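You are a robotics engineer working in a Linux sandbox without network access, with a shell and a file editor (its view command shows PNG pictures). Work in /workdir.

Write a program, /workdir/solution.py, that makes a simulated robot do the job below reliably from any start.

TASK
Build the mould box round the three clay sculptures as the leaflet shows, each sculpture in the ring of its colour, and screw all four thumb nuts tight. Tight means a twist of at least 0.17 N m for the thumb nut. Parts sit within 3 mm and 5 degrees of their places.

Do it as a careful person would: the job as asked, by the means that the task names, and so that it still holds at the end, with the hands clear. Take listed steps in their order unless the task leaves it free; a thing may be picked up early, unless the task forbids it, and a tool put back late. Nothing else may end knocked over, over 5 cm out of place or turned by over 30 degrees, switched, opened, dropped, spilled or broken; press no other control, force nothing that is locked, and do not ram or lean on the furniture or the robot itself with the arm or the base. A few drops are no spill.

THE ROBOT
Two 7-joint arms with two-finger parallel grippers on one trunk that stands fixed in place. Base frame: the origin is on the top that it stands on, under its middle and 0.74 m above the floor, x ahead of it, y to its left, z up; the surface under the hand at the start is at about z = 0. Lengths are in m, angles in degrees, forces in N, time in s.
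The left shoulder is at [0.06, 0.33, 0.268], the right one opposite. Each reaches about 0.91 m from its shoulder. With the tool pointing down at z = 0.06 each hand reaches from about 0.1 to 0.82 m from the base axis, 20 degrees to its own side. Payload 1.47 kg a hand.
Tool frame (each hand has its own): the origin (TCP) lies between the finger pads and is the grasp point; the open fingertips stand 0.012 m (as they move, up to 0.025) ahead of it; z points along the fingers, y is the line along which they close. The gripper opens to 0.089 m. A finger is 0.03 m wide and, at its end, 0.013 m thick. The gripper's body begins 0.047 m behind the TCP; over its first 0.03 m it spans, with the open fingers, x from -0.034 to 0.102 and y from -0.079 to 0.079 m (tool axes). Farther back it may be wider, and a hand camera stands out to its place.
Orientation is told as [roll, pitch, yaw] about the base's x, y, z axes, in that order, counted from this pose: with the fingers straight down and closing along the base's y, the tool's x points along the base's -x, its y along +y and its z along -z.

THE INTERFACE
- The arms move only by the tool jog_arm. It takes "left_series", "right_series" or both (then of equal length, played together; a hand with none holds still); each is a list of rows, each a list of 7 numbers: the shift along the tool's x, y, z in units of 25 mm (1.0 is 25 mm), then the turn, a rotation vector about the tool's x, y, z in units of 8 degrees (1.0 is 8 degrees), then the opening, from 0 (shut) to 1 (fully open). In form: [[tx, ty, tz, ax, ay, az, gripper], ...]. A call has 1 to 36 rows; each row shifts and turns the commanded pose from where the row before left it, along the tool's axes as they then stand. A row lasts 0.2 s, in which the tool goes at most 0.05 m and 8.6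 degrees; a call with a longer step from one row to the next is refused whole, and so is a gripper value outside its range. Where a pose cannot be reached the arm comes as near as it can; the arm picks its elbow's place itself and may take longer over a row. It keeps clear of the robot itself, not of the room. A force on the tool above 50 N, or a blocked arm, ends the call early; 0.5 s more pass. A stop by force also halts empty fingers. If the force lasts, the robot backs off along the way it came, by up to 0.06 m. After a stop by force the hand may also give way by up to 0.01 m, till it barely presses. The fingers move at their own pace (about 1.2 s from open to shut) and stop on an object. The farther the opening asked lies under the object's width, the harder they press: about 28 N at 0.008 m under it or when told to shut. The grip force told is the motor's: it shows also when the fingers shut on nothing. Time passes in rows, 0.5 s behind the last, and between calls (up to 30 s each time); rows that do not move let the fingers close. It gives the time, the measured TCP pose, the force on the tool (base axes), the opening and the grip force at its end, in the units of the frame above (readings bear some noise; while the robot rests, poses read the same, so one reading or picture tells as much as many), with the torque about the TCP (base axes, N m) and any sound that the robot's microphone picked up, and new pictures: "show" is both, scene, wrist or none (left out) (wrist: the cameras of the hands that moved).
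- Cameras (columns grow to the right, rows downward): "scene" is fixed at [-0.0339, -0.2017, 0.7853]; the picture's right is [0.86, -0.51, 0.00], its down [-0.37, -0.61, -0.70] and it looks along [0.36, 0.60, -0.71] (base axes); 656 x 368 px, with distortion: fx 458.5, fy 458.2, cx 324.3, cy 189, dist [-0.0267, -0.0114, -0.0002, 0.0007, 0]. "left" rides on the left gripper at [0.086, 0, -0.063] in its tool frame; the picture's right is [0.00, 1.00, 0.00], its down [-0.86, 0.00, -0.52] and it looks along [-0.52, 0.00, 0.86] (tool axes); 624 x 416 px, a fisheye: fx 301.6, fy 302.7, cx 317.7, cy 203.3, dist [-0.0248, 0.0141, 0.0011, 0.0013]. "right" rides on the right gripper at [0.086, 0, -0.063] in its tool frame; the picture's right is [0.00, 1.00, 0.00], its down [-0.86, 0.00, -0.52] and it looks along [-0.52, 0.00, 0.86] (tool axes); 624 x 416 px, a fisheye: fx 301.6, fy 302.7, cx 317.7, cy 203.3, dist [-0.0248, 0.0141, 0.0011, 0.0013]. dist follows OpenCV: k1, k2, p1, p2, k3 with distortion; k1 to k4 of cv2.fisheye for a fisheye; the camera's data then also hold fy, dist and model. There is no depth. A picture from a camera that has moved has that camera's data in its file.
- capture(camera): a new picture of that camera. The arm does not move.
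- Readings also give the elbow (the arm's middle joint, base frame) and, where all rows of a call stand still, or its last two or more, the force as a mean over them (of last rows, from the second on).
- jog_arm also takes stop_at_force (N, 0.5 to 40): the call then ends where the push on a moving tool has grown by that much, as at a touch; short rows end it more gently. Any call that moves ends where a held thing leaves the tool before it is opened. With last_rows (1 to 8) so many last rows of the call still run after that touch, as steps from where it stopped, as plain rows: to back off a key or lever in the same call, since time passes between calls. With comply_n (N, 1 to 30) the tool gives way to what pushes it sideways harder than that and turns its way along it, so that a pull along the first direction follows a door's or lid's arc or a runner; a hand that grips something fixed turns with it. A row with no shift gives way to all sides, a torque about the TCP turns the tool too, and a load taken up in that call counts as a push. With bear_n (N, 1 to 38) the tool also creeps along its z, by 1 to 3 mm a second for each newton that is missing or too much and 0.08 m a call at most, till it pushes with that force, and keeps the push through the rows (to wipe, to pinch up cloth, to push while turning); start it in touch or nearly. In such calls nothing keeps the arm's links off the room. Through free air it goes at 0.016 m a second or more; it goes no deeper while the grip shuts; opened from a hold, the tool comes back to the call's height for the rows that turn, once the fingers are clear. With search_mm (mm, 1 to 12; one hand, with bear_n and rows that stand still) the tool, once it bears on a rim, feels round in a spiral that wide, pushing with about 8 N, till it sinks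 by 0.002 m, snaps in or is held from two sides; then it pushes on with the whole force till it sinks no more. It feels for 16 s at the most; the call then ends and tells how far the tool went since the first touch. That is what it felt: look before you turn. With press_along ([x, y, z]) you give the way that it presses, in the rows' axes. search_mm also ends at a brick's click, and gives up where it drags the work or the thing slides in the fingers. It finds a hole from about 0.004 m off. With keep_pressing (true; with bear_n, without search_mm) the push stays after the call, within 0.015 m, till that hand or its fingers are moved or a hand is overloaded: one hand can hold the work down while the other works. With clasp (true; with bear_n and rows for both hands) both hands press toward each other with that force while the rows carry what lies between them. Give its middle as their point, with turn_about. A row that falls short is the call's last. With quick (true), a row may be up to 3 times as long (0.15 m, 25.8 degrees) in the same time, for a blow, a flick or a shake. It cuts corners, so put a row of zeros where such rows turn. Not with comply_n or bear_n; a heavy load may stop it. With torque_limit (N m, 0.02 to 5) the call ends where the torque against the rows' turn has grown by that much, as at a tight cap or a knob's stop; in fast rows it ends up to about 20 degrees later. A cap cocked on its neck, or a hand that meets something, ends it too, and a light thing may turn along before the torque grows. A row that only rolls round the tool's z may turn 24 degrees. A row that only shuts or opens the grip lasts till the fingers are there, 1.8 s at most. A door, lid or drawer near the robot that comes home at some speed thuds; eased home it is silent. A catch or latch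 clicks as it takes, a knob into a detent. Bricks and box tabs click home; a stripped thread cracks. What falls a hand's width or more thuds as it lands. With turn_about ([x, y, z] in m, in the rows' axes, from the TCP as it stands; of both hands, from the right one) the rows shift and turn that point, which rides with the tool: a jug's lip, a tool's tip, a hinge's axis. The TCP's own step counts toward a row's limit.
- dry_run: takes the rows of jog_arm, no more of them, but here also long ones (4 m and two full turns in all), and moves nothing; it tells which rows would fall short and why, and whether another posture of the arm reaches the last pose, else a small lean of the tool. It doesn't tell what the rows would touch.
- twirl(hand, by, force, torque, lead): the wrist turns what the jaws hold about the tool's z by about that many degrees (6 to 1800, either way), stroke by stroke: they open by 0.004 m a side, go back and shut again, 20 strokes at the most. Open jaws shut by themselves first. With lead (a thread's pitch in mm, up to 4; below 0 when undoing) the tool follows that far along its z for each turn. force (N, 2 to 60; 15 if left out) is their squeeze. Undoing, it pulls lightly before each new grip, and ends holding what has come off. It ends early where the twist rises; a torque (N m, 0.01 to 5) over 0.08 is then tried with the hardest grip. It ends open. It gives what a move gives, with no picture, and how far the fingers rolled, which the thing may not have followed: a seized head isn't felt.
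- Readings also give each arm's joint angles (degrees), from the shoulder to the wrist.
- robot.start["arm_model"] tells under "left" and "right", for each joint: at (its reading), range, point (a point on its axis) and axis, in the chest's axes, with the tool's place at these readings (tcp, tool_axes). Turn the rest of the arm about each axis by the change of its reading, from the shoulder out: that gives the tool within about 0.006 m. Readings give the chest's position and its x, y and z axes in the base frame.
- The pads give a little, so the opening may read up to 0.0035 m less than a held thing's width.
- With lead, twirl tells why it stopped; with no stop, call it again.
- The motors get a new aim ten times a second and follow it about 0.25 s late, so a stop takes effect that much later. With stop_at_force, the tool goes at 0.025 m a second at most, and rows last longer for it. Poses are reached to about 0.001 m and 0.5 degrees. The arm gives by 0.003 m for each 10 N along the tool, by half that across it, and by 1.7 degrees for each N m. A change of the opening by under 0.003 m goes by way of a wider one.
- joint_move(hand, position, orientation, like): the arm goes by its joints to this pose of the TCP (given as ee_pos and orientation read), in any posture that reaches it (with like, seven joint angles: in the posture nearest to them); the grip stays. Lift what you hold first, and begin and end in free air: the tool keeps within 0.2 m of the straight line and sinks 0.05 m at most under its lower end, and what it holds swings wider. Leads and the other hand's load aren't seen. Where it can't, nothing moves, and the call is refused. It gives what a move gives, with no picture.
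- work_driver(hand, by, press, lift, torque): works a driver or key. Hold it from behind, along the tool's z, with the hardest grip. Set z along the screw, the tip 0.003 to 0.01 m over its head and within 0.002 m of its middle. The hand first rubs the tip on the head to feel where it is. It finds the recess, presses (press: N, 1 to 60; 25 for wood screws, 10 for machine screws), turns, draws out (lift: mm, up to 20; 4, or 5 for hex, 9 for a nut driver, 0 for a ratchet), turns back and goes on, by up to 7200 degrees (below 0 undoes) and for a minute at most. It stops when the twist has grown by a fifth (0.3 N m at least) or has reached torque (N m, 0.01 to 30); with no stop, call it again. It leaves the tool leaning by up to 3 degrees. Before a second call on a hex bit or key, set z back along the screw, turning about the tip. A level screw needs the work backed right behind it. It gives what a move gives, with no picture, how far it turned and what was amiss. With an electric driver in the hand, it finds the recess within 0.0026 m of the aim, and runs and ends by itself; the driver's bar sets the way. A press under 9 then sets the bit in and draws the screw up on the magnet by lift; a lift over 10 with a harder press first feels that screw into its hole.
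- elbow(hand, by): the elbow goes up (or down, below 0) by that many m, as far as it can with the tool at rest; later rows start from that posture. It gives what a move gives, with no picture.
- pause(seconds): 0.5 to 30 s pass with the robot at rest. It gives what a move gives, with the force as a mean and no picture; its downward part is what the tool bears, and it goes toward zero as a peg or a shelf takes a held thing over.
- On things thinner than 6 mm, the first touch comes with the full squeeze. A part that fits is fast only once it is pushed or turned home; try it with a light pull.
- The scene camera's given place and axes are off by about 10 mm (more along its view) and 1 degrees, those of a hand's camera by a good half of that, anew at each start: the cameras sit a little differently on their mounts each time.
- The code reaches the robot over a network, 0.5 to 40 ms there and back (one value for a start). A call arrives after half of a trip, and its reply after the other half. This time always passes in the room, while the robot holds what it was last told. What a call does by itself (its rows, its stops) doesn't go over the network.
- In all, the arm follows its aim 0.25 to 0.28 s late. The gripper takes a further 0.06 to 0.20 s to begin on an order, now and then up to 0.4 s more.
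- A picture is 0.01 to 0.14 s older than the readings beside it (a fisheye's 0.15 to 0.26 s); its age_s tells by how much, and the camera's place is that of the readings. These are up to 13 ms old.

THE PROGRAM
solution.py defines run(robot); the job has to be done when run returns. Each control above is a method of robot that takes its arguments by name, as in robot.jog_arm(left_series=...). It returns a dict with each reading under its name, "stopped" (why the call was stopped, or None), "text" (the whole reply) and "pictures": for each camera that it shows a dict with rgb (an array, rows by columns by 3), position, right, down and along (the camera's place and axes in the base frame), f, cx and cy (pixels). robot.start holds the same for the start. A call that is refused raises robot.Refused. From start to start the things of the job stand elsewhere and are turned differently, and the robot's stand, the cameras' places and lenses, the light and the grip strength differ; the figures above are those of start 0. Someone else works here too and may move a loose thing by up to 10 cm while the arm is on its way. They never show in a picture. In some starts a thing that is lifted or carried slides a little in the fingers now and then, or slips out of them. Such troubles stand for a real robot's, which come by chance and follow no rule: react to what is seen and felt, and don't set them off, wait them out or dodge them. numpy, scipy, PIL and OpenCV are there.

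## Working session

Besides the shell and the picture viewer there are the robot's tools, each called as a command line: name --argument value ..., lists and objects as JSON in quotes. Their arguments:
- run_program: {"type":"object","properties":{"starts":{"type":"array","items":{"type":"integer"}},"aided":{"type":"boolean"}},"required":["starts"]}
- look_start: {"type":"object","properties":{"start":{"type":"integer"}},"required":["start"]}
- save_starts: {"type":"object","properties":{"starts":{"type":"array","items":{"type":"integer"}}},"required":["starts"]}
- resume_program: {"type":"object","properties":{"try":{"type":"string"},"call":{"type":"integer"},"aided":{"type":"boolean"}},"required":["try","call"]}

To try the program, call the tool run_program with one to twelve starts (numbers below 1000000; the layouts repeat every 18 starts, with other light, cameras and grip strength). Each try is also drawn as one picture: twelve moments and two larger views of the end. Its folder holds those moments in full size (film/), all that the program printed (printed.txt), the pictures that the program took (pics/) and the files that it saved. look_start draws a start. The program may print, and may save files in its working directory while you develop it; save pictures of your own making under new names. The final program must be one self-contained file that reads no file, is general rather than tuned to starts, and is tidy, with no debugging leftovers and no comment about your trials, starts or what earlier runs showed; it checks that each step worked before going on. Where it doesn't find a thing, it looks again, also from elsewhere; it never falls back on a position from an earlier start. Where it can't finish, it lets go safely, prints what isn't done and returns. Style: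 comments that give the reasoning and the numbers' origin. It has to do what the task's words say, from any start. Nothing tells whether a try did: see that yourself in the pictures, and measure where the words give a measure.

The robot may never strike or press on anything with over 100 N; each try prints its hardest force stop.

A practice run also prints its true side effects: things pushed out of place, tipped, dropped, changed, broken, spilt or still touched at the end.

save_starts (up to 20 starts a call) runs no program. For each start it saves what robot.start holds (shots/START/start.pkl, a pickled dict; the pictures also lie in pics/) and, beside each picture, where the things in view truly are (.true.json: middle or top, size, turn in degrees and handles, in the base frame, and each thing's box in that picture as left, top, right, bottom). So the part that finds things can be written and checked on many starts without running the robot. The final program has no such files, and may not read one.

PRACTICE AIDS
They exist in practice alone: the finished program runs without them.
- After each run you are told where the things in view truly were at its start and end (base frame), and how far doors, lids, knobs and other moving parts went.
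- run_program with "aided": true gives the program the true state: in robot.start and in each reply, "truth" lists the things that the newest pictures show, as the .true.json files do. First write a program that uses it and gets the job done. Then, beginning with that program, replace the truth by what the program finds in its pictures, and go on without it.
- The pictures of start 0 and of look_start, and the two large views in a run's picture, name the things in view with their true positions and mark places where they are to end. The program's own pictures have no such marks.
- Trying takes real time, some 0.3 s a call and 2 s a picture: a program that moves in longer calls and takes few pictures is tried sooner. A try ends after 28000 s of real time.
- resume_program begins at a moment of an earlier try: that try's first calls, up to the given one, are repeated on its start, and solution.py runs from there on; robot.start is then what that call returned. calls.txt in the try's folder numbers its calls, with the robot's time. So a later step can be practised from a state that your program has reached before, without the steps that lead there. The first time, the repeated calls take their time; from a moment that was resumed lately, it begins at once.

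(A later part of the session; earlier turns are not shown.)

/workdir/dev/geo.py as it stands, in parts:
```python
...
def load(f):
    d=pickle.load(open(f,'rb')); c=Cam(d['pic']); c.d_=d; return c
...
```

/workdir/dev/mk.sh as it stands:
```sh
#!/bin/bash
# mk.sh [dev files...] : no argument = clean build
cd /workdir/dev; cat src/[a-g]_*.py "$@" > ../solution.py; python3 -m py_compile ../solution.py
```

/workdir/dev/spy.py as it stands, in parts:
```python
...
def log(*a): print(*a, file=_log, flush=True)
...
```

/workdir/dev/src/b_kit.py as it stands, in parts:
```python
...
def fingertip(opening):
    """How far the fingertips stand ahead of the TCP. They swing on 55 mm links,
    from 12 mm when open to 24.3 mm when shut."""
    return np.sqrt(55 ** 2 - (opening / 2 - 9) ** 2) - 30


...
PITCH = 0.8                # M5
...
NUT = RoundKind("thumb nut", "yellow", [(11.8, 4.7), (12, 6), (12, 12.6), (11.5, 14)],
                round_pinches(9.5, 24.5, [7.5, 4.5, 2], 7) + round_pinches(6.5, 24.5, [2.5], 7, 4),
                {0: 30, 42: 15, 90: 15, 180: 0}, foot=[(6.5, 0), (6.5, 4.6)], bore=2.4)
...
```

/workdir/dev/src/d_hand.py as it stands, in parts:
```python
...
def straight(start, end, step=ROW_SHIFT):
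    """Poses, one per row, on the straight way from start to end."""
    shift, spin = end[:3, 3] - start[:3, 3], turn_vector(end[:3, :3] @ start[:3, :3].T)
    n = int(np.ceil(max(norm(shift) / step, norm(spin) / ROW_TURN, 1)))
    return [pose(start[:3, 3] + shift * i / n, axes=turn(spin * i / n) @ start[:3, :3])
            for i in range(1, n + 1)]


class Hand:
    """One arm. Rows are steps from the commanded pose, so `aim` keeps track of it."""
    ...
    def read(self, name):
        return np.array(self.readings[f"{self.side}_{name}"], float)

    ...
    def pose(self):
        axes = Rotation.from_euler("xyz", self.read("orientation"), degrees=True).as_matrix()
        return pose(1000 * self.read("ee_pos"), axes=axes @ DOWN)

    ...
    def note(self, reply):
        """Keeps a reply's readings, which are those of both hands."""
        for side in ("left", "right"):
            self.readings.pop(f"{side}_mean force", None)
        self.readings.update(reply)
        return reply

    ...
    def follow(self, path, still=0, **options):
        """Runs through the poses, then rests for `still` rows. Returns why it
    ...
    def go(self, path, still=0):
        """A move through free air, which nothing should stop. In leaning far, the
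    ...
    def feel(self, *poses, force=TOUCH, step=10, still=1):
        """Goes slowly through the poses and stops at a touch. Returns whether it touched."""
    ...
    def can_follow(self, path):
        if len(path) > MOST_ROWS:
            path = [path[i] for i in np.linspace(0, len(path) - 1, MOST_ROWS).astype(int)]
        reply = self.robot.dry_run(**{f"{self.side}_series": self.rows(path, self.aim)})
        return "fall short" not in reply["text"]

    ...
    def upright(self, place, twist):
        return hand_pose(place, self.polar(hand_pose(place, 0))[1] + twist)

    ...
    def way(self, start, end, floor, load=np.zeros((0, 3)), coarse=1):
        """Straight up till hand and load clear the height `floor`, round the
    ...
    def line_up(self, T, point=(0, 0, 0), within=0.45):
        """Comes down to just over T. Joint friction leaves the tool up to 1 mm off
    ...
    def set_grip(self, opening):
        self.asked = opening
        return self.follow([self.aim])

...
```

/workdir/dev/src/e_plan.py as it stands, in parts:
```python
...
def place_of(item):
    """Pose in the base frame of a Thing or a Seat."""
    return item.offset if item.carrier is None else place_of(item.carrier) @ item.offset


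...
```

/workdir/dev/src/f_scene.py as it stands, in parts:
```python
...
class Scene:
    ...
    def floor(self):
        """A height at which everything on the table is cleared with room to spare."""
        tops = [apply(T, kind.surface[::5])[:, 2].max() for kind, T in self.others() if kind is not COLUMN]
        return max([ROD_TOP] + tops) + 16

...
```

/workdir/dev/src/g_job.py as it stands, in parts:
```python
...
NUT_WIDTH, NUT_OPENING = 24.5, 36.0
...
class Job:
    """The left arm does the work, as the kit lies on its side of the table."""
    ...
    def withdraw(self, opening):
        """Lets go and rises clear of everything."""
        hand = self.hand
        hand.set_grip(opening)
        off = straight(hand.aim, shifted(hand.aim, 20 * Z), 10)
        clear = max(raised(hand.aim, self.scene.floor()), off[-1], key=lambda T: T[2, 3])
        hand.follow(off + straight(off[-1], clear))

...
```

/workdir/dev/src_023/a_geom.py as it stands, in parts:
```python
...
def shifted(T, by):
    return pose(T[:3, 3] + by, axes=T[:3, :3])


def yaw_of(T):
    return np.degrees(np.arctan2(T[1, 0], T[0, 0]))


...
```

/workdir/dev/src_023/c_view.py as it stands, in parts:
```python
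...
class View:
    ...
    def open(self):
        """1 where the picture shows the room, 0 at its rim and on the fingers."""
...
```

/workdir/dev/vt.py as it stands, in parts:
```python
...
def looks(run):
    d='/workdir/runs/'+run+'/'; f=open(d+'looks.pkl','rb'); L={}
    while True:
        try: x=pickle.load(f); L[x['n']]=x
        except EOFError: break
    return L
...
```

```bash
cd /workdir/dev; sed -n 331,600p src/g*
```

```text
        for seat in [origin, *sorted(aside, key=effort)[:1], None]:
            part.last_seen = apply(hand.pose @ held, part.kind.middle)
            if not hand.holds(grasp):
                return
            if seat is None:
                hand.follow(straight(hand.aim, shifted(hand.aim, -hand.aim[2, 3] * Z), 10), stop_at_force=3)
                return
            with contextlib.suppress(Setback):
                return self.deliver(part, held, seat, grasp._replace(tool=inverse(held)))

    def pass_over(self, part, held, air, grasp):
        """Has the right hand take the part in mid-air and roll it upright."""
        hand, idle, kind = self.hand, self.idle, part.kind
        held = self.carry(part, held, air)
        hand.go(straight(hand.aim, place_of(air) @ inverse(held)))
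        idle.asked = kind.side_grip.opening
        idle.go(idle.way(idle.aim, offered(back=100), 180) + straight(offered(back=100), offered(back=45)))
        if idle.feel(offered(), force=4, still=2) or idle.set_grip(0) or not idle.holds(kind.side_grip):
            raise Setback(f"the right hand did not get hold of the {kind.name}")
        held = squared(inverse(idle.pose) @ hand.pose @ held, inverse(offered()) @ place_of(air))
        self.passing = True
        hand.set_grip(grasp.opening)
        hand.go(straight(hand.aim, shifted(hand.aim, 30 * Z), 10) + straight(
            shifted(hand.aim, 30 * Z), shifted(hand.aim, (kind.size / 2 + 30) * Z)))
        idle.go([offered(roll) for roll in range(6, kind.flop + 1, 6)], still=3)
        part.put(min((idle.pose @ held @ A for A in kind.same), key=tilt_of))

    def take_back(self, part, seats):
        """Grips the part in the right hand from above. Returns the plan for it
        and the part's pose in the tool frame."""
        for _ in range(3):
            if not self.idle.holds(part.kind.side_grip):
                break
            plan = self.choose(part, seats)
            try:
                self.hover(part, plan.grasp)
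                held = self.pick(part, plan.grasp)
                self.passing = False
                return plan, held
            except Setback:
                self.blocked.append(place_of(part) @ plan.grasp.tool)
                self.withdraw(plan.grasp.opening)
        raise Setback(f"the {part.kind.name} could not be taken back from the right hand")

    def dismiss(self, part):
        """Opens the right hand and stows it; a part that it alone holds is set down first."""
        idle, level = self.idle, self.idle.aim
        if self.passing and idle.holds(part.kind.side_grip):
            idle.feel(shifted(level, -level[2, 3] * Z), force=3)
        self.passing = False
        idle.set_grip(part.kind.side_grip.opening)
        if angle_between(level[:3, 2], Y) < 10:
            back = level @ pose(-100 * Z)
            idle.go(straight(idle.aim, level, 15) + straight(level, back, 15) + straight(back, offered(90, 100)))
        self.stow()

    def transfer(self, part, seats):
        """Takes the part to a seat or, failing that, to a rest. Returns which."""
        hand, held = self.hand, None
        hand.unwind()
        _, grasp, seat = self.choose(part, seats)
        tried = place_of(part) @ grasp.tool
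        try:
            if not self.hover(part, grasp):
                raise Setback(f"the {part.kind.name} is not where it was")
            origin = Seat(part.carrier, part.offset, STEM if part.carrier else 0)
            held = self.pick(part, grasp)
            tried = place_of(seat) @ grasp.tool
            part.lose()
            if seat.lead is None:
                try:
                    self.pass_over(part, held, seat, grasp)
                    (_, grasp, seat), held = self.take_back(part, seats)
                    origin, tried = (self.scene.holders(part) + [seat])[0], place_of(seat) @ grasp.tool
                finally:
                    part.lose()
                    self.dismiss(part)
            self.deliver(part, held, seat, grasp)
        except Setback:
            # A slip says nothing against the pose; anything else does.
            if held is None or hand.opening > 2:
                self.blocked.append(tried)
            if held is not None:
                self.put_back(part, held, origin, grasp)
            raise
        finally:
            self.withdraw(grasp.opening)
        done = any(seat is goal for goal in seats)
        if done or part.kind.period:
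            self.inspect(part, seat, 2.5 if done else 4)
        else:
            # At a rest a round part may have rolled, sunk or righted itself.
            part.lose()
        return seat

    def shove(self, part):
        """Moves a part that cannot be gripped toward the open, in a way not tried before."""
        hand, floor = self.hand, self.scene.floor()
        for tool, shift, on_top in shoves(hand, self.scene.room(part), part.kind, place_of(part)):
            if any(top == on_top and angle_between(shift, other) < 20 and norm(tool[:3, 3] - at) < 30
                   for at, other, top in self.shoved):
                continue
            way = hand.way(hand.aim, raised(tool, 95), floor)
            if hand.can_follow(way + [tool] + straight(tool, shifted(tool, shift))):
                break
        else:
            self.shoved.clear()
            return
        self.shoved.append((tool[:3, 3], shift, on_top))
        hand.set_grip(0)
        hand.go(way)
        try:
            touched = not hand.line_up(tool, within=0.9) or hand.settle(shifted(tool, -15 * on_top * Z), 2)
            if touched and on_top:
                hand.follow(straight(hand.aim, shifted(hand.aim, shift), 5), bear_n=2.5, stop_at_force=TOUCH)
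            elif not touched:
                hand.feel(shifted(hand.aim, shift), step=5)
        finally:
            self.withdraw(0)

    def park(self):
        """Leaves the hand open, high above the work."""
        hand = self.hand
        hand.follow(straight(hand.aim, raised(hand.aim, self.scene.floor() + 70)))

    # ------------------------------------------------------------ screwing

    def stroke_ends(self):
        """The twists between which the upright hand can roll where it is."""
        hand = self.hand
        return [next((twist for twist in np.linspace(most, hand.twist, 11)
                      if hand.can_follow(hand.rolling(twist, 20))), hand.twist) for most in (-30, -330)]

    def run_down(self):
        """Turns the nut between the fingers clockwise, in long strokes, till it bears."""
        hand, turned = self.hand, 0
        first, last = self.stroke_ends()
        needed = 360 * THREAD / PITCH
        while first - last > 45 and turned < needed + 900:
            if hand.twist - last < 45:
                hand.set_grip(NUT_OPENING)
                hand.go(hand.rolling(first, 23.9))
            hand.set_grip(0)
            if abs(hand.opening - NUT_WIDTH) > 3.5:
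                raise Setback("the thumb nut is not between the fingers")
            # A light push starts the thread. Fast strokes stop late, so the last turn is slower.
            options = {"bear_n": 3} if turned < 200 else {}
            turned += hand.twist - last
            if hand.follow(hand.rolling(last, 23.9 if turned < needed - 360 else 10), torque_limit=0.12, **options):
                return

    def tighten(self, nut, seat):
        hand = self.hand
        # The fingers keep their height, and still cover the nut when it is down.
        grip = place_of(seat)[:3, 3] + fingertip(NUT_WIDTH) * Z
        twist = next((t for t in (-180, -150, -210, -120, -240, -90, -270) if hand.can_follow(
            hand.way(hand.aim, hand.upright(grip, t), self.scene.floor(), coarse=4))), None)
        if twist is None:
            raise Setback("the thumb nut is out of reach of the upright hand")
        grip, hand.asked = hand.upright(grip, twist), NUT_OPENING + 4
        try:
            hand.go(hand.way(hand.aim, shifted(grip, 20 * Z), self.scene.floor()))
            if not hand.line_up(grip) or hand.feel(grip):
                raise Setback("the fingers touched something above the thumb nut")
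            self.run_down()
            for _ in range(4):
                reply = hand.note(self.robot.twirl(hand=hand.side, by=1080, force=20, torque=TIGHT, lead=PITCH))
                hand.aim, stopped = hand.pose, reply["stopped"] or ""
                if stopped:
                    break
        finally:
            self.withdraw(NUT_OPENING + 4)
        if "twist" not in stopped and "too hard" not in stopped:
            raise Setback(f"the thumb nut did not get tight ({stopped})")
        self.inspect(nut, seat._replace(offset=shifted(seat.offset, -THREAD * Z)), 2)

    # ------------------------------------------------------------ the leaflet's steps

    def fit_part(self, part, seats, may_wait):
        """Gets the part into one of the seats, whatever happens on the way, and
        returns that seat. Returns None if it is hemmed in and may wait."""
        unsure, hemmed_in, self.blocked, self.shoved = False, False, [], []
        for attempt in range(MOST_GOES):
            try:
                if hemmed_in:
                    hemmed_in = False
                    self.shove(part)
                seat = self.look_again(part, seats, attempt) if unsure or not part.known else None
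                if not part.known:
                    raise Lost(f"the {part.kind.name} was not found")
                if not any(seat is goal for goal in seats):
                    seat, unsure = self.transfer(part, seats), False
                if any(seat is goal for goal in seats):
                    if part.kind is NUT:
                        self.tighten(part, seat)
                    return seat
            except Setback as setback:
                print(f"{part.kind.name}: {setback}")
                unsure, hemmed_in = True, isinstance(setback, HemmedIn)
                if hemmed_in and may_wait:
                    return None
        raise Lost(f"the {part.kind.name} could not be fitted")

    def fill(self, kind, carrier, places, lead):
        """Puts a part of this kind in each of the places, the easiest first. One
        that is hemmed in waits till the others are out of its way."""
        waiting, put_off = self.scene.of_kind(kind), []
        seats = [Seat(carrier, T @ A, lead) for T in places for A in kind.same]

        def rank(part):
            return part in put_off, part.known and self.effort(kind, place_of(part), seats, self.scene.room(part))

        while waiting:
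            part = min(waiting, key=rank)
            seat = self.fit_part(part, seats, len(waiting) > 1 and part not in put_off)
            if seat is None:
                put_off.append(part)
                continue
            waiting.remove(part)
            taken = apply(seat.offset, kind.middle)
            seats = [other for other in seats if norm(apply(other.offset, kind.middle) - taken) > 10]

    def steps(self):
        """The leaflet's steps as (kind, what it goes on, places there, lead)."""
        base, frame = self.scene.base, self.scene.of_kind(FRAME)[0]
        sculptures = ((ACORN, "brown"), (PUMPKIN, "orange"), (COTTAGE, "red"))
        return [*((kind, base, [pose((*RINGS[ring][0], PLATE_TOP))], PEG_HEIGHT) for kind, ring in sculptures),
                (POST, base, [pose((*rod, PLATE_TOP), yaw) for rod, yaw in RODS.items()], ROD_TOP - PLATE_TOP),
                (SHORT_WALL, base, [pose((x, 0, PLATE_TOP), 90) for x in (-78, 78)], POST_TOP - PLATE_TOP),
                (LONG_WALL, base, [pose((0, y, PLATE_TOP)) for y in (-52, 52)], POST_TOP - PLATE_TOP),
                (FRAME, base, [pose((0, 0, POST_TOP))], ROD_TOP - POST_TOP),
                (NUT, base, [pose((*rod, FRAME_TOP + THREAD)) for rod in RODS], ROD_TOP - FRAME_TOP - THREAD),
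                (FUNNEL, frame, [pose((*FUNNEL_HOLE, 8 - STEM))], STEM),
                (PIN, frame, [pose((*PIN_HOLE, 8 - STEM))], STEM)]


def run(robot):
    job = Job(robot)
    steps = job.steps()
    try:
        job.prepare()
        while steps:
            job.fill(*steps[0])
            del steps[0]
        print("The mould box is built.")
    except (Lost, Setback, robot.Refused) as trouble:
        print(f"Stopped, as {trouble}. Not done: {', '.join(step[0].name for step in steps)}.")
    job.park()
```

```bash
cd /workdir/dev; cat ev2.sh; grep -n "twirl" ../runs/028_start27/log.txt | cut -c1-420; cat > x4.py <<'EOF'


# practice: go round the nuts once more, to see whether they are still tight
_fill0 = Job.fill
def _fill2(j, kind, carrier, places, lead):
    _fill0(j, kind, carrier, places, lead)
    if kind is NUT:
        hand = j.hand
        for T in places:
            grip = (place_of(carrier) @ T)[:3, 3] + fingertip(NUT_WIDTH) * Z
            twist = next((t for t in (-180, -150, -210, -120, -240, -90, -270) if hand.can_follow(
                hand.way(hand.aim, hand.upright(grip, t), j.scene.floor(), coarse=4))), None)
            grip, hand.asked = hand.upright(grip, twist), NUT_OPENING + 4
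            hand.go(hand.way(hand.aim, shifted(grip, 20 * Z), j.scene.floor()))
            hand.line_up(grip); hand.feel(grip)
            log('SECOND PASS')
            hand.note(j.robot.twirl(hand='left', by=90, force=20, torque=0.2, lead=PITCH)); hand.aim = hand.pose
            j.withdraw(NUT_OPENING + 4)
Job.fill = _fill2
EOF
./mk.sh spy.py x4.py
```

```text
#!/bin/bash
# terse recovery events
grep -nE "^(SETBACK|confirm True|DONE|HUNT|PLAN|INSERTED .* False|find|refit False)" /workdir/runs/$1/log.txt | awk -F: -v a=${2:-23} -v b=${3:-99999} '$1>=a && $1<=b' | sed -E "s/(HUNT \w+) \[[^]]*\]/\1/; s/\['//; s/'\]//; s/', '/ /g; s/ +/ /g; s/\[ /[/g; s/([0-9])\.([] ])/\1\2/g; s/; the commanded.*//; s/stopped in //; s/\(left hand\)//; s/ -?0\]/]/g; s/ cpu.*//; s/(confirm True [^ ]+ off [^]]*\]).*/\1/; s/is not seen to sit as it should/unseen/; s/SETBACK/!!/; s/ yaw [-0-9.]+ tilt/ t/g" | cut -c1-${W:-120}
625:  #454 745s twirl hand=left by=1080 force=20 torque=0.25 lead=0.8 p[317.9 364.9 127.2] o[0.2 0.  6. ] F[ 0.  -0.   0.2] T-0.03 w36.9  {'fingers rolled': 1080.0, 'strokes': 7}
626:  #455 791s twirl hand=left by=1080 force=20 torque=0.25 lead=0.8 p[318.2 365.3 127.2] o[ 0.  -0.2 50.7] F[-0.   0.1 -0. ] T0.02 w36.0 STOP the twist at the wrist rose to the torque asked for {'fingers rolled': 532.0, 'strokes': 5}
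715:  #530 924s twirl hand=left by=1080 force=20 torque=0.25 lead=0.8 p[321.9 520.1 128.6] o[ -0.1   0.  123.2] F[ 0.   0.2 -0.1] T-0.04 w36.1 STOP the twist at the wrist rose to the torque asked for {'fingers rolled': 1.0, 'strokes': 2}
808:  #609 1071s twirl hand=left by=1080 force=20 torque=0.25 lead=0.8 p[220.2 522.2 127.3] o[  0.    0.1 -12.1] F[ 0.2 -0.1  0.1] T0.0 w36.7 STOP the twist at the wrist rose to the torque asked for {'fingers rolled': 2.0, 'strokes': 2}
903:  #687 1223s twirl hand=left by=1080 force=20 torque=0.25 lead=0.8 p[213.4 366.2 127.5] o[  -0.1    0.  -121.6] F[0. 0. 0.] T-0.03 w36.0 STOP the twist at the wrist rose to the torque asked for {'fingers rolled': 1.0, 'strokes': 2}
```

run_program --starts '[61,64,67]' --aided true

```text
start 61: the program ran to its end; ended at 1365 s after 796 calls; force stops 0; side effects: none; picture: runs/031_start61/film.png
truly, at the start (base frame, m): mould box base middle [0.31, 0.431, 0.057], turned -96.0 degrees; clay cottage middle [0.165, 0.304, 0.028], turned -97.0 degrees; clay pumpkin middle [0.214, 0.175, 0.017], turned -104.0 degrees; clay acorn middle [0.143, 0.193, 0.019], turned -85.0 degrees; corner post middle [0.441, 0.283, 0.048], turned -90.0 degrees; corner post middle [0.442, 0.231, 0.048], turned -90.0 degrees; corner post middle [0.442, 0.179, 0.048], turned -90.0 degrees; corner post middle [0.442, 0.127, 0.048], turned -90.0 degrees; short wall middle [0.13, 0.681, 0.045], turned -84.0 degrees; short wall middle [0.172, 0.686, 0.045], turned -84.0 degrees; long wall middle [0.214, 0.69, 0.045], turned -84.0 degrees; long wall middle [0.256, 0.694, 0.045], turned -84.0 degrees; clamp frame middle [0.449, 0.686, 0.018], turned -60.0 degrees; pouring funnel middle [0.312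, 0.238, 0.039], turned -90.0 degrees; depth pin middle [0.312, 0.158, 0.031], turned -90.0 degrees; thumb nut middle [0.378, 0.288, 0.015], turned -90.0 degrees
truly, at the end (base frame, m): mould box base middle [0.309, 0.431, 0.057], turned -95.0 degrees; clay cottage middle [0.315, 0.469, 0.042], turned -179.0 degrees; clay pumpkin middle [0.288, 0.417, 0.031], turned 11.0 degrees; clay acorn middle [0.327, 0.387, 0.033], turned 139.0 degrees; corner post middle [0.265, 0.514, 0.054], turned -96.0 degrees; corner post middle [0.369, 0.504, 0.054], turned 178.0 degrees; corner post middle [0.25, 0.358, 0.054], turned -4.0 degrees; corner post middle [0.354, 0.348, 0.054], turned 83.0 degrees; short wall middle [0.303, 0.353, 0.054], turned 174.0 degrees; short wall middle [0.317, 0.509, 0.054], turned 174.0 degrees; long wall middle [0.257, 0.436, 0.054], turned -96.0 degrees; long wall middle [0.361, 0.425, 0.054], turned -96.0 degrees; clamp frame middle [0.309, 0.43, 0.098], turned -95.0 degrees; pouring funnel middle [0.279, 0.382, 0.109], turned -80.0 degrees; depth pin middle [0.34, 0.48, 0.101], turned -35.0 degrees; thumb nut middle [0.265, 0.514, 0.109], turned -157.0 degrees
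The mould box is built.

start 64: the program ran to its end; ended at 1257 s after 774 calls; force stops 0; side effects: none; picture: runs/031_start64/film.png
truly, at the start (base frame, m): mould box base middle [0.311, 0.421, 0.057], turned -84.0 degrees; clay cottage middle [0.212, 0.282, 0.028], turned -105.0 degrees; clay pumpkin middle [0.166, 0.191, 0.017], turned -99.0 degrees; clay acorn middle [0.115, 0.127, 0.019], turned -93.0 degrees; corner post middle [0.413, 0.268, 0.048], turned -90.0 degrees; corner post middle [0.413, 0.216, 0.048], turned -90.0 degrees; corner post middle [0.413, 0.164, 0.048], turned -90.0 degrees; corner post middle [0.413, 0.112, 0.048], turned -90.0 degrees; short wall middle [0.109, 0.715, 0.045], turned -110.0 degrees; short wall middle [0.148, 0.701, 0.045], turned -110.0 degrees; long wall middle [0.188, 0.686, 0.045], turned -110.0 degrees; long wall middle [0.227, 0.672, 0.045], turned -110.0 degrees; clamp frame middle [0.405, 0.653, 0.018], turned -76.0 degrees; pouring funnel middle [0.283, 0.225, 0.039], turned -90.0 degrees; depth pin middle [0.283, 0.145, 0.031], turned -90.0 degrees; thumb nut middle [0.35, 0.274, 0.015], turned -90.0 degrees
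truly, at the end (base frame, m): mould box base middle [0.31, 0.421, 0.057], turned -85.0 degrees; clay cottage middle [0.308, 0.459, 0.042], turned 151.0 degrees; clay pumpkin middle [0.291, 0.403, 0.031], turned -62.0 degrees; corner post middle [0.354, 0.503, 0.054], turned -175.0 degrees; corner post middle [0.251, 0.494, 0.054], turned -83.0 degrees; corner post middle [0.266, 0.338, 0.054], turned 5.0 degrees; corner post middle [0.369, 0.348, 0.054], turned 96.0 degrees; short wall middle [0.303, 0.498, 0.054], turned -175.0 degrees; short wall middle [0.317, 0.343, 0.054], turned -175.0 degrees; long wall middle [0.259, 0.417, 0.054], turned -85.0 degrees; long wall middle [0.361, 0.425, 0.054], turned -85.0 degrees; clamp frame middle [0.311, 0.42, 0.098], turned -84.0 degrees; pouring funnel middle [0.29, 0.366, 0.109], turned -55.0 degrees; depth pin middle [0.332, 0.474, 0.101], turned -24.0 degrees; thumb nut middle [0.251, 0.493, 0.109], turned 2.0 degrees; thumb nut middle [0.266, 0.338, 0.109], turned -92.0 degrees
The mould box is built.

start 67: the program ran to its end; ended at 1367 s after 859 calls; force stops 0; side effects: none; picture: runs/031_start67/film.png
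truly, at the start (base frame, m): mould box base middle [0.329, 0.046, 0.057], turned -94.0 degrees; clay cottage middle [0.12, -0.134, 0.028], turned -90.0 degrees; clay pumpkin middle [0.199, -0.084, 0.017], turned -116.0 degrees; clay acorn middle [0.206, -0.156, 0.019], turned -83.0 degrees; corner post middle [0.451, -0.131, 0.048], turned -97.0 degrees; corner post middle [0.444, -0.183, 0.048], turned -97.0 degrees; corner post middle [0.438, -0.234, 0.048], turned -97.0 degrees; corner post middle [0.431, -0.286, 0.048], turned -97.0 degrees; short wall middle [0.177, 0.3, 0.045], turned -89.0 degrees; short wall middle [0.219, 0.3, 0.045], turned -89.0 degrees; long wall middle [0.261, 0.301, 0.045], turned -89.0 degrees; long wall middle [0.303, 0.301, 0.045], turned -89.0 degrees; clamp frame middle [0.434, 0.298, 0.018], turned -92.0 degrees; pouring funnel middle [0.316, -0.157, 0.039], turned -97.0 degrees; depth pin middle [0.306, -0.237, 0.031], turned -97.0 degrees; thumb nut middle [0.389, -0.117, 0.015], turned -97.0 degrees
truly, at the end (base frame, m): mould box base middle [0.328, 0.047, 0.057], turned -96.0 degrees; clay cottage middle [0.334, 0.085, 0.042], turned -175.0 degrees; clay pumpkin middle [0.306, 0.033, 0.031], turned 143.0 degrees; clay acorn middle [0.346, 0.003, 0.033], turned -13.0 degrees; corner post middle [0.269, -0.025, 0.054], turned -9.0 degrees; corner post middle [0.284, 0.13, 0.054], turned -93.0 degrees; corner post middle [0.388, 0.12, 0.054], turned 175.0 degrees; corner post middle [0.372, -0.035, 0.054], turned 86.0 degrees; short wall middle [0.336, 0.125, 0.054], turned -6.0 degrees; short wall middle [0.32, -0.031, 0.054], turned -5.0 degrees; long wall middle [0.277, 0.053, 0.054], turned -96.0 degrees; clamp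 frame middle [0.329, 0.047, 0.098], turned -96.0 degrees; pouring funnel middle [0.299, -0.002, 0.109], turned -79.0 degrees; depth pin middle [0.36, 0.095, 0.101], turned -6.0 degrees; thumb nut middle [0.284, 0.13, 0.109], turned -129.0 degrees; thumb nut middle [0.388, 0.12, 0.109], turned -105.0 degrees
pumpkin: the grip on the pumpkin is 0 mm wide
The mould box is built.
```

```bash
cd /workdir/dev; for r in 61 64 67; do echo == $r; grep -n "twirl" ../runs/031_start$r/log.txt | sed -E 's/ p\[[^]]*\] o\[[^]]*\] F\[[^]]*\]//; s/the twist at the wrist rose to the torque asked for/ROSE/' | cut -c1-200; done; W=150 ./ev2.sh 031_start67 20 200
```

```text
== 61
635:  #477 796s twirl hand=left by=1080 force=20 torque=0.25 lead=0.8 T0.03 w36.3 STOP ROSE {'fingers rolled': 47.0, 'strokes': 2}
722:  #551 929s twirl hand=left by=1080 force=20 torque=0.25 lead=0.8 T0.01 w37.6 STOP ROSE {'fingers rolled': 1.0, 'strokes': 2}
813:  #627 1066s twirl hand=left by=1080 force=20 torque=0.25 lead=0.8 T0.0 w35.5 STOP ROSE {'fingers rolled': 1.0, 'strokes': 2}
902:  #702 1203s twirl hand=left by=1080 force=20 torque=0.25 lead=0.8 T-0.01 w37.0 STOP ROSE {'fingers rolled': 10.0, 'strokes': 2}
922:  #717 1229s twirl hand=left by=90 force=20 torque=0.2 lead=0.8 T0.01 w37.7 STOP ROSE {'fingers rolled': 20.0, 'strokes': 2}
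937:  #727 1255s twirl hand=left by=90 force=20 torque=0.2 lead=0.8 T0.0 w37.2 STOP ROSE {'fingers rolled': 59.0, 'strokes': 2}
946:  #734 1274s twirl hand=left by=90 force=20 torque=0.2 lead=0.8 T-0.02 w38.2 STOP ROSE {'fingers rolled': 21.0, 'strokes': 2}
955:  #741 1294s twirl hand=left by=90 force=20 torque=0.2 lead=0.8 T0.03 w37.1 STOP ROSE {'fingers rolled': 10.0, 'strokes': 2}
== 64
578:  #427 667s twirl hand=left by=1080 force=20 torque=0.25 lead=0.8 T-0.01 w37.1 STOP ROSE {'fingers rolled': 10.0, 'strokes': 2}
680:  #512 809s twirl hand=left by=1080 force=20 torque=0.25 lead=0.8 T-0.01 w35.4 STOP ROSE {'fingers rolled': 10.0, 'strokes': 2}
781:  #596 957s twirl hand=left by=1080 force=20 torque=0.25 lead=0.8 T-0.01 w36.9 STOP ROSE {'fingers rolled': 10.0, 'strokes': 2}
869:  #671 1091s twirl hand=left by=1080 force=20 torque=0.25 lead=0.8 T0.0 w37.2 STOP ROSE {'fingers rolled': 21.0, 'strokes': 2}
887:  #685 1116s twirl hand=left by=90 force=20 torque=0.2 lead=0.8 T0.01 w37.3 STOP ROSE {'fingers rolled': 1.0, 'strokes': 2}
902:  #695 1138s twirl hand=left by=90 force=20 torque=0.2 lead=0.8 T0.0 w37.8 STOP ROSE {'fingers rolled': 1.0, 'strokes': 2}
917:  #705 1160s twirl hand=left by=90 force=20 torque=0.2 lead=0.8 T-0.02 w37.9 STOP ROSE {'fingers rolled': 1.0, 'strokes': 2}
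930:  #714 1183s twirl hand=left by=90 force=20 torque=0.2 lead=0.8 T-0.02 w37.8 STOP ROSE {'fingers rolled': 22.0, 'strokes': 2}
== 67
676:  #510 770s twirl hand=left by=1080 force=20 torque=0.25 lead=0.8 T-0.02 w36.6 STOP ROSE {'fingers rolled': 1.0, 'strokes': 2}
772:  #591 913s twirl hand=left by=1080 force=20 torque=0.25 lead=0.8 T-0.01 w35.8 STOP ROSE {'fingers rolled': 1.0, 'strokes': 2}
880:  #679 1062s twirl hand=left by=1080 force=20 torque=0.25 lead=0.8 T0.04 w36.0 STOP ROSE {'fingers rolled': 2.0, 'strokes': 2}
978:  #762 1210s twirl hand=left by=1080 force=20 torque=0.25 lead=0.8 T0.01 w37.3 STOP ROSE {'fingers rolled': 62.0, 'strokes': 2}
994:  #775 1233s twirl hand=left by=90 force=20 torque=0.2 lead=0.8 T0.01 w38.0 STOP ROSE {'fingers rolled': 12.0, 'strokes': 2}
1007:  #784 1254s twirl hand=left by=90 force=20 torque=0.2 lead=0.8 T-0.02 w38.0 STOP ROSE {'fingers rolled': 11.0, 'strokes': 2}
1020:  #793 1276s twirl hand=left by=90 force=20 torque=0.2 lead=0.8 T0.01 w38.1 STOP ROSE {'fingers rolled': 21.0, 'strokes': 2}
1033:  #802 1297s twirl hand=left by=90 force=20 torque=0.2 lead=0.8 T0.03 w37.3 STOP ROSE {'fingers rolled': 1.0, 'strokes': 2}
20:find True 0.97/130 0.45/73 0.21/61 0.00/1 acorn [206.2 -155.9 19.1] t 0.0 | err [0.2 0.1 0.1] t 0
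21:find True 0.90/151 0.03/80 0.03/77 0.00/9 pumpkin [199.5 -84 16.7] t 0.0 | err [0.5 -0 -0.3] t 0
22:find True 0.74/159 0.28/120 0.24/144 0.44/39 cottage [119.2 -134.6 27.5] t 0.0 | err [-0.8 -0.6 -0.5] t 0
24:PLAN acorn cost 15.3 goal [509 -73 33 -288 -14 5] [433 -48 47 -241 -13 -7]
63:confirm True 0.69/100 off [-0.3 -0 0.2]
64:DONE True acorn 84s
65:PLAN pumpkin cost 13.5 goal [437 -71 34 -212 0 0] [388 -50 48 -209 0 0]
76:!! the grip on the pumpkin is 0 mm wide
89:refit False 0.00/53 pumpkin [199.4 -84.2 16.7] t 0.0 | err [-14.6 -81.2 -0.3] t 0
92:HUNT True pumpkin [213.5 -2.5 16.3] t 0.0 | err [-0.5 0.5 -0.7] t 0
108:HUNT True pumpkin [213.9 -2.6 16.3] t 0.0 | err [-0.1 0.4 -0.7] t 0
109:PLAN pumpkin cost 12.2 goal [366 -65 28 -100 0 0] [388 -50 42 -209 0 0]
149:confirm True 0.73/155 off [-0.4 -0.2 -0.1]
150:DONE True pumpkin 176s
153:PLAN cottage cost 6.8 goal [468 -83 42 -108 -7 2] [369 -42 56 -232 6 5]
191:confirm True 0.53/238 off [-0.2 -0.2 0.6]
192:DONE True cottage 217s
193:PLAN corner post cost 2.1 goal [640 -53 83 -224 0 0] [301 -42 89 -232 0 0]
```

```bash
cd /workdir/dev; cat > t22.py <<'EOF'
import pickle,sys,numpy as np
for run in sys.argv[1:]:
    f=open(f'../runs/{run}/looks.pkl','rb'); L=[]
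    while True:
        try: L.append(pickle.load(f))
        except EOFError: break
    print('==',run)
    for l in L:
        t=[x for x in l['truth'] or [] if x['name']=='thumb nut' and x['centre'][2]>0.1 and x['centre'][2]<0.12]
        b=[x for x in l['truth'] or [] if x['name'] in('mould box base','clamp frame')]
        if t: print(l['n'],' | '.join(f"{x['centre'][0]*1000:.0f},{x['centre'][1]*1000:.0f} z{x['centre'][2]*1000:.1f} y{x['yaw']}" for x in sorted(t,key=lambda x:(round(x['centre'][0]*12),x['centre'][1]))), [(x['yaw'],round(x['centre'][2]*1000,1)) for x in b])
    print(t[0] if t else '')
EOF
python3 t22.py 031_start61 | cut -c1-220; ls ../runs/031_start61; sed -n 700,722p ../runs/031_start61/log.txt | cut -c1-220
```

```text
== 031_start61
499 250,359 z109.0 y-93.0 [(-96.0, 57.0), (-96.0, 98.0)]
508 250,359 z109.0 y-93.0 [(-96.0, 57.0), (-96.0, 98.0)]
660 265,514 z114.0 y-126.0 [(-96.0, 57.0), (-96.0, 98.0)]
663 265,514 z114.0 y-126.0 [(-96.0, 57.0), (-96.0, 98.0)]
707 265,514 z109.0 y-157.0 [(-95.0, 57.0), (-95.0, 98.0)]
710 265,514 z109.0 y-157.0 [(-95.0, 57.0), (-95.0, 98.0)]
746 265,514 z109.0 y-157.0 [(-95.0, 57.0), (-95.0, 98.0)]
754 265,514 z109.0 y-157.0 [(-95.0, 57.0), (-95.0, 98.0)]
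757 265,514 z109.0 y-157.0 [(-95.0, 57.0), (-95.0, 98.0)]
766 265,514 z109.0 y-157.0 [(-95.0, 57.0), (-95.0, 98.0)]
769 265,514 z109.0 y-157.0 [(-95.0, 57.0), (-95.0, 98.0)]
772 265,514 z109.0 y-157.0 [(-95.0, 57.0), (-95.0, 98.0)]
780 265,514 z109.0 y-157.0 [(-95.0, 57.0), (-95.0, 98.0)]
783 265,514 z109.0 y-157.0 [(-95.0, 57.0), (-95.0, 98.0)]
792 265,514 z109.0 y-157.0 [(-95.0, 57.0), (-95.0, 98.0)]
795 265,514 z109.0 y-157.0 [(-95.0, 57.0), (-95.0, 98.0)]
{'name': 'thumb nut', 'centre': [0.265, 0.514, 0.109], 'size': [0.025, 0.024, 0.014], 'yaw': -157.0, 'tilt': 0, 'foot_top_z': [0.102, 0.116]}
calls.txt
film
film.png
log.txt
looks.pkl
pics
printed.txt
solution.py
  #529 863s jog_a L1 p[355.4 347.2 130.3] o[ -0.3   0.2 -26.5] F[-0.7 -2.2  0.5] T0.0 w25.0  
  #530 866s jog_a L13 torque=0.12 p[353.4 348.2 129.4] o[ 0.2  0.4 33.2] F[-3.9 -0.3 -1.2] T-0.03 w23.8  
  #531 867s jog_a L1 p[354.9 348.2 130.6] o[ 0.1  0.2 33.5] F[-1.  -0.5 -0. ] T0.0 w35.5  
  #532 870s jog_a L13 p[355.2 348.6 130.9] o[ -0.2   0.  -26.2] F[0.1 0.1 0.4] T0.0 w35.5  
  #533 872s jog_a L1 p[354.7 347.7 130.7] o[ -0.3   0.1 -26.7] F[-0.6 -2.   0.5] T-0.04 w24.5  
  #534 875s jog_a L13 torque=0.12 p[352.9 347.6 129.9] o[ 0.3  0.4 33. ] F[-6.2 -3.2  2.9] T0.02 w23.9  
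  #535 876s jog_a L1 p[352.9 347.6 129.8] o[ 0.2  0.4 32.8] F[-0.1  0.1  0. ] T0.0 w35.8  
  #536 879s jog_a L13 p[354.6 348.6 130.8] o[ -0.1   0.  -26.3] F[ 0.  -0.2  0. ] T-0.01 w35.8  
  #537 881s jog_a L1 p[354.2 347.7 130.5] o[ -0.2   0.1 -26.8] F[-0.9 -1.7  0.2] T0.01 w24.7  
  #538 884s jog_a L13 torque=0.12 p[354.  348.4 129.4] o[ 0.2  0.1 33.3] F[-1.8  2.2 -1. ] T0.04 w24.7  
  #539 885s jog_a L1 p[354.8 347.9 130.5] o[ 0.2  0.1 33.2] F[-0.6  0.7 -0.3] T0.01 w35.8  
  #540 888s jog_a L13 p[354.6 347.8 130.8] o[ -0.1   0.  -26.3] F[ 0.2  0.3 -0.5] T0.01 w35.8  
  #541 889s jog_a L1 p[354.6 347.7 130.8] o[ -0.2   0.  -26.4] F[-0.1 -0.3  0.1] T0.05 w24.8  
  #542 892s jog_a L13 torque=0.12 p[354.4 348.5 129.9] o[ 0.2  0.  33.5] F[-3.   0.3  0.7] T0.0 w24.8  
  #543 894s jog_a L1 p[355.3 348.4 130.8] o[ 0.2  0.  33.5] F[-0.5  0.5 -0.1] T-0.02 w35.6  
  #544 897s jog_a L13 p[354.8 348.3 130.3] o[  0.    0.1 -26.4] F[-0.4 -0.2  0.6] T-0.03 w35.6  
  #545 898s jog_a L1 p[354.5 347.8 130.4] o[ -0.1   0.1 -26.5] F[-0.7 -1.7  0.4] T0.03 w24.2  
  #546 905s jog_a L31 torque=0.12 p[354.5 348.6 129.3] o[ 0.3  0.2 33.4] F[-2.2  0.8  0.2] T-0.02 w23.9  
  #547 906s jog_a L1 p[355.3 348.  130.3] o[-0.2  0.  33.4] F[-0.8  0.6 -0.9] T0.0 w36.3  
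  #548 909s jog_a L13 p[355.1 347.9 130.6] o[  0.   -0.1 -26.3] F[-0.6 -0.7  0.1] T0.0 w36.3  
  #549 910s jog_a L1 p[354.9 347.3 130.9] o[  0.    0.  -26.9] F[-0.9 -1.6  0.2] T0.0 w24.8  
  #550 917s jog_a L31 torque=0.12 p[354.  348.2 130.1] o[ 0.3  0.2 69.9] F[-1.1 -1.4  0.8] T-0.03 w23.6 STOP row 28 : the torque grew by the amount asked 
  #551 929s twirl hand=left by=1080 force=20 torque=0.25 lead=0.8 p[354.  348.2 129.9] o[ 0.3  0.  53.2] F[-0.2  0.2  0. ] T0.01 w37.6 STOP the twist at the wrist rose to the torque asked for {'fingers rolled': 1.0, 'str
```

```bash
cd /workdir/dev; python3 t22.py 031_start64 031_start67 | cut -c1-200 | awk '{k=$0; sub(/^[0-9]+ /,"",k); if (k!=p) print; p=k}'; sed -n 924,938p ../runs/031_start61/log.txt | cut -c1-200; tail -5 ../runs/031_start61/calls.txt | cut -c1-300;  grep -n "twirl" ../runs/031_start61/calls.txt | cut -c1-600
```

```text
== 031_start64
628 252,494 z114.0 y35.0 [(-85.0, 57.0), (-85.0, 98.0)]
676 251,493 z109.0 y6.0 [(-85.0, 57.0), (-84.0, 98.0)]
719 251,493 z109.0 y2.0 [(-85.0, 57.0), (-84.0, 98.0)]
{'name': 'thumb nut', 'centre': [0.251, 0.493, 0.109], 'size': [0.025, 0.024, 0.014], 'yaw': 2.0, 'tilt': 0, 'foot_top_z': [0.102, 0.116]}
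== 031_start67
636 284,129 z114.0 y-99.0 [(-95.0, 57.0), (-95.0, 98.0)]
684 284,129 z109.0 y-125.0 [(-95.0, 57.0), (-95.0, 98.0)]
722 284,130 z109.0 y-126.0 [(-96.0, 57.0), (-96.0, 98.0)]
807 284,130 z109.0 y-129.0 [(-96.0, 57.0), (-96.0, 98.0)]
{'name': 'thumb nut', 'centre': [0.284, 0.13, 0.109], 'size': [0.025, 0.024, 0.014], 'yaw': -129.0, 'tilt': 0, 'foot_top_z': [0.102, 0.116]}
  #719 1231s jog_a L3 p[265.1 513.7 156.6] o[   0.     0.1 -158.9] F[ 0.5 -0.5  0.3] T0.0 w40.2  
  #721 1233s jog_a L5 p[250.4 358.  151.2] o[   0.     0.1 -171.2] F[ 0.4  0.  -1.1] T-0.03 w40.2  
  #722 1234s jog_a L4 stop_a=7.0 p[250.2 358.7 139.9] o[   0.1    0.  -171.1] F[ 0.7 -0.4 -0.1] T-0.03 w40.2  
     miss [ 0.2  0.4 -0.5] [-0.1 -0.   0.5]
  #723 1236s jog_a L3 stop_a=7.0 p[250.1 358.7 137.6] o[   0.1    0.  -171.2] F[-0.6 -0.5 -0.1] T0.0 w40.2  
     miss [0.1 0.4 0.2] [-0.1 -0.   0.4]
  #724 1237s jog_a L3 stop_a=7.0 p[249.5 357.6 134.6] o[   0.1    0.  -171.2] F[ 0.1 -0.6 -1.1] T0.0 w40.2  
     miss [-0.5 -0.7  0.2] [-0.1 -0.   0.4]
  #725 1238s jog_a L3 stop_a=7.0 p[249.9 357.4 131.2] o[   0.1    0.  -171.2] F[ 0.2 -0.8 -0.2] T0.02 w40.2  
     miss [-0.1 -0.9 -0.2] [-0.1 -0.   0.4]
  #726 1239s jog_a L2 stop_a=7.0 p[250.3 358.4 131.6] o[   0.1    0.1 -171.1] F[-0.8  0.  -1. ] T0.03 w40.2  
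     miss [0.3 0.1 0.2] [-0.1 -0.1  0.5]
SECOND PASS
  #727 1255s twirl hand=left by=90 force=20 torque=0.2 lead=0.8 p[249.3 358.6 131.4] o[ -0.1  -0.1 153.7] F[-0.1  0.  -0. ] T0.0 w37.2 STOP the twist at the wrist rose to the torque asked for {'finger
  #728 1256s jog_a L1 p[249.3 358.6 131.3] o[ -0.1  -0.1 153.7] F[ 0.1 -0.1 -0.2] T0.01 w40.5  
792 1362.2 s capture
793 1362.2 s dry_run
794 1363.7 s jog_arm
795 1363.7 s capture
796 1364.9 s jog_arm
477:477 796.5 s twirl
551:551 928.9 s twirl
627:627 1066.2 s twirl
702:702 1203.2 s twirl
717:717 1229.1 s twirl
727:727 1254.6 s twirl
734:734 1274.5 s twirl
741:741 1294.0 s twirl
```

```bash
cd /workdir/dev; sed -n 900,916p ../runs/031_start61/log.txt | cut -c1-200; cat x3.py; grep -n "^mount" ../runs/031_start61/log.txt; grep -n "SECOND" -B1 ../runs/031_start61/log.txt | cut -c1-150; sed -n 715,718p ../runs/031_start61/calls.txt; grep -n "#7[0-4][0-9] .*twirl" ../runs/031_start61/log.txt | cut -c1-130
```

```text
  #700 1186s jog_a L1 p[264.6 513.5 129.4] o[ 0.1 -0.1 11.9] F[-0.3  0.8  0.1] T-0.02 w24.2  
  #701 1191s jog_a L31 torque=0.12 p[265.1 513.5 129.1] o[  0.   -0.1 149.6] F[-1.9 -0.5  1. ] T-0.11 w24.2 STOP row 24 : the torque grew by the amount asked 
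  #702 1203s twirl hand=left by=1080 force=20 torque=0.25 lead=0.8 p[265.2 513.3 128.2] o[ -0.1  -0.1 131.8] F[-0.2 -0.   0. ] T-0.01 w37.0 STOP the twist at the wrist rose to the torque asked for {'f
  #703 1204s jog_a L1 p[265.2 513.3 128.1] o[ -0.1  -0.1 131.8] F[ 0.2  0.1 -0.2] T0.02 w40.3  
  #704 1206s jog_a L3 p[265.3 512.1 162.1] o[ -0.2  -0.1 131.7] F[ 0.5 -1.   0.2] T0.01 w40.3  
  #706 1207s jog_a L4 p[265.2 512.1 161.8] o[ -0.1  -0.1 131.8] F[-0.  -0.  -0.1] T0.01 w40.3  
  #707 capture
  #709 1208s jog_a L5 p[316.7 559.  161.7] o[ -0.1  -0.1 131.7] F[0.3 0.1 0.1] T0.0 w40.3  
  #710 capture
refit True 0.78/1245 base [309.2 430.9  57. ] yaw -95.5 tilt 0.0 | err [ 0.2 -0.1  0. ] yaw -95.0 tilt 0
confirm True 0.63/142 off [0.3 0.4 0.5] thumb nut [264.9 513.5 109. ] yaw -125.5 tilt 0.0 | err [-0.1 -0.5  0. ] yaw -157.0 tilt 0
DONE True thumb nut 1208s cpu 108
  #712 1212s jog_a L12 p[264.8 513.9 151.9] o[  -0.1    0.  -138.2] F[-0.4 -0.4 -0.4] T0.02 w40.3  
  #713 1213s jog_a L4 stop_a=7.0 p[265.3 512.7 139.8] o[  -0.1    0.  -138.3] F[-0.4  0.1 -0.7] T0.01 w40.3  
     miss [ 0.4 -0.8 -0.6] [ 0.1  0.1 -0.1]
  #714 1214s jog_a L3 stop_a=7.0 p[265.1 514.2 138.3] o[  -0.1    0.  -138.3] F[-0.3 -0.6  0.2] T-0.01 w40.3  
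     miss [0.2 0.7 0.9] [ 0.1  0.1 -0.1]

def run(robot):
    j = Job(robot); j.stow(); print(j.idle.pose[:3, 3].round(), j.idle.read("joint angles"))
    j.hand.aim = j.hand.pose
    j.hand.follow(j.hand.way(j.hand.aim, j.hand.upright((400, 300, 380), -355), 200)); print(j.hand.read("joint angles")); j.hand.unwind(); print(j.hand.pose[:3, 3].round(), j.hand.read("joint angles"))
25:mount [-5.79 -4.06 -1.38] [0.25 0.23 0.49]
920-     miss [ 0.2  0.3 -0.6] [ 0.1  0.1 -0.1]
921:SECOND PASS
--
935-     miss [0.3 0.1 0.2] [-0.1 -0.1  0.5]
936:SECOND PASS
--
944-     miss [-0.4 -0.  -0.1] [-0.1 -0.  -0. ]
945:SECOND PASS
--
953-     miss [-1.   0.   0.6] [ 0.2  0.1 -0.1]
954:SECOND PASS
715 1215.5 s jog_arm
716 1216.4 s jog_arm
717 1229.1 s twirl
718 1230.3 s jog_arm
902:  #702 1203s twirl hand=left by=1080 force=20 torque=0.25 lead=0.8 p[265.2 513.3 128.2] o[ -0.1  -0.1 131.8] F[-0.2 -0.   0. ]
922:  #717 1229s twirl hand=left by=90 force=20 torque=0.2 lead=0.8 p[265.2 513.9 130.6] o[   0.     0.  -158.9] F[0.2 0.1 0.1] T0
937:  #727 1255s twirl hand=left by=90 force=20 torque=0.2 lead=0.8 p[249.3 358.6 131.4] o[ -0.1  -0.1 153.7] F[-0.1  0.  -0. ] T0
946:  #734 1274s twirl hand=left by=90 force=20 torque=0.2 lead=0.8 p[353.3 348.4 131.1] o[ -0.1   0.  156.7] F[-0. -0.  0.] T-0.0
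955:  #741 1294s twirl hand=left by=90 force=20 torque=0.2 lead=0.8 p[367.8 503.4 131.8] o[  -0.2    0.  -163.3] F[-0.1 -0.  -0. ]
```

```bash
cd /workdir/dev; cat > x5.py <<'EOF'


def run(robot):
    import pickle
    rd = dict(robot.start)
    if 'arm_model' not in rd: rd['arm_model'] = {s: {'point': [[0.06, 0.33 if s == 'left' else -0.33, 0]]} for s in ('left', 'right')}
    if 'left_ee_pos' not in rd: rd.update(robot.pause(seconds=0.5))
    h = Hand(robot, 'left', rd); h.asked = 40
    for at in [(249.9, 358.0), (354.3, 348.0), (368.6, 503.6), (265.0, 513.5)]:
        grip = h.upright(np.array([*at, 102 + fingertip(NUT_WIDTH)]), -120)
        h.asked = 40; h.go(h.way(h.aim, shifted(grip, 25 * Z), 135)); h.line_up(grip); h.feel(grip); h.set_grip(0)
        out = []
        for i in range(45):
            h.follow([h.aim @ pose(yaw=2)], still=3)
            tq = h.read('wrist_torque')[2]; out.append(f'{yaw_of(h.pose):.0f}:{tq:.2f}')
            if abs(tq) > 0.3: break
        print(at, h.opening, h.read('gripper_force'), ' '.join(out))
        h.set_grip(40); h.follow(straight(h.aim, shifted(h.aim, 40 * Z), 10))
EOF
./mk.sh x5.py
```

```text
(no output)
```

resume_program --try "031_start61" --call 709 --aided true

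```text
start 61: the program crashed; ended at 1157 s after 1 calls; force stops 1, the hardest at 50 N; side effects: none; picture: runs/032_start61/film.png
truly, at the start (base frame, m): mould box base middle [0.31, 0.431, 0.057], turned -96.0 degrees; clay cottage middle [0.165, 0.304, 0.028], turned -97.0 degrees; clay pumpkin middle [0.214, 0.175, 0.017], turned -104.0 degrees; clay acorn middle [0.143, 0.193, 0.019], turned -85.0 degrees; corner post middle [0.441, 0.283, 0.048], turned -90.0 degrees; corner post middle [0.442, 0.231, 0.048], turned -90.0 degrees; corner post middle [0.442, 0.179, 0.048], turned -90.0 degrees; corner post middle [0.442, 0.127, 0.048], turned -90.0 degrees; short wall middle [0.13, 0.681, 0.045], turned -84.0 degrees; short wall middle [0.172, 0.686, 0.045], turned -84.0 degrees; long wall middle [0.214, 0.69, 0.045], turned -84.0 degrees; long wall middle [0.256, 0.694, 0.045], turned -84.0 degrees; clamp frame middle [0.449, 0.686, 0.018], turned -60.0 degrees; pouring funnel middle [0.312, 0.238, 0.039], turned -90.0 degrees; depth pin middle [0.312, 0.158, 0.031], turned -90.0 degrees; thumb nut middle [0.378, 0.288, 0.015], turned -90.0 degrees
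truly, at the end (base frame, m): mould box base middle [0.414, 0.367, 0.067], turned -169.0 degrees; clay cottage middle [0.415, 0.527, 0.025], turned 145.0 degrees; clay pumpkin middle [0.394, 0.38, 0.038], turned -47.0 degrees; clay acorn middle [0.377, 0.335, 0.046], turned 62.0 degrees; corner post middle [0.48, 0.433, 0.056], turned -169.0 degrees; corner post middle [0.5, 0.332, 0.071], turned 106.0 degrees; corner post middle [0.437, 0.168, 0.048], turned -86.0 degrees; corner post middle [0.337, 0.355, 0.034], turned 101.0 degrees; short wall middle [0.13, 0.681, 0.045], turned -84.0 degrees; short wall middle [0.172, 0.686, 0.045], turned -84.0 degrees; long wall middle [0.214, 0.69, 0.045], turned -84.0 degrees; long wall middle [0.256, 0.694, 0.045], turned -84.0 degrees; clamp frame middle [0.449, 0.686, 0.018], turned -60.0 degrees; pouring funnel middle [0.303, 0.219, 0.039], turned -86.0 degrees; depth pin middle [0.308, 0.139, 0.031], turned -88.0 degrees; thumb nut middle [0.366, 0.275, 0.016], turned -82.0 degrees
Traceback (most recent call last):
  File "solution.py", line 2178, in run
    h.asked = 40; h.go(h.way(h.aim, shifted(grip, 25 * Z), 135)); h.line_up(grip); h.feel(grip); h.set_grip(0)
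                  ~~~~^^^^^^^^^^^^^^^^^^^^^^^^^^^^^^^^^^^^^^^^^^
  File "solution.py", line 1045, in go
    raise Setback(stopped)
<run_path>.Setback: out of reach
```

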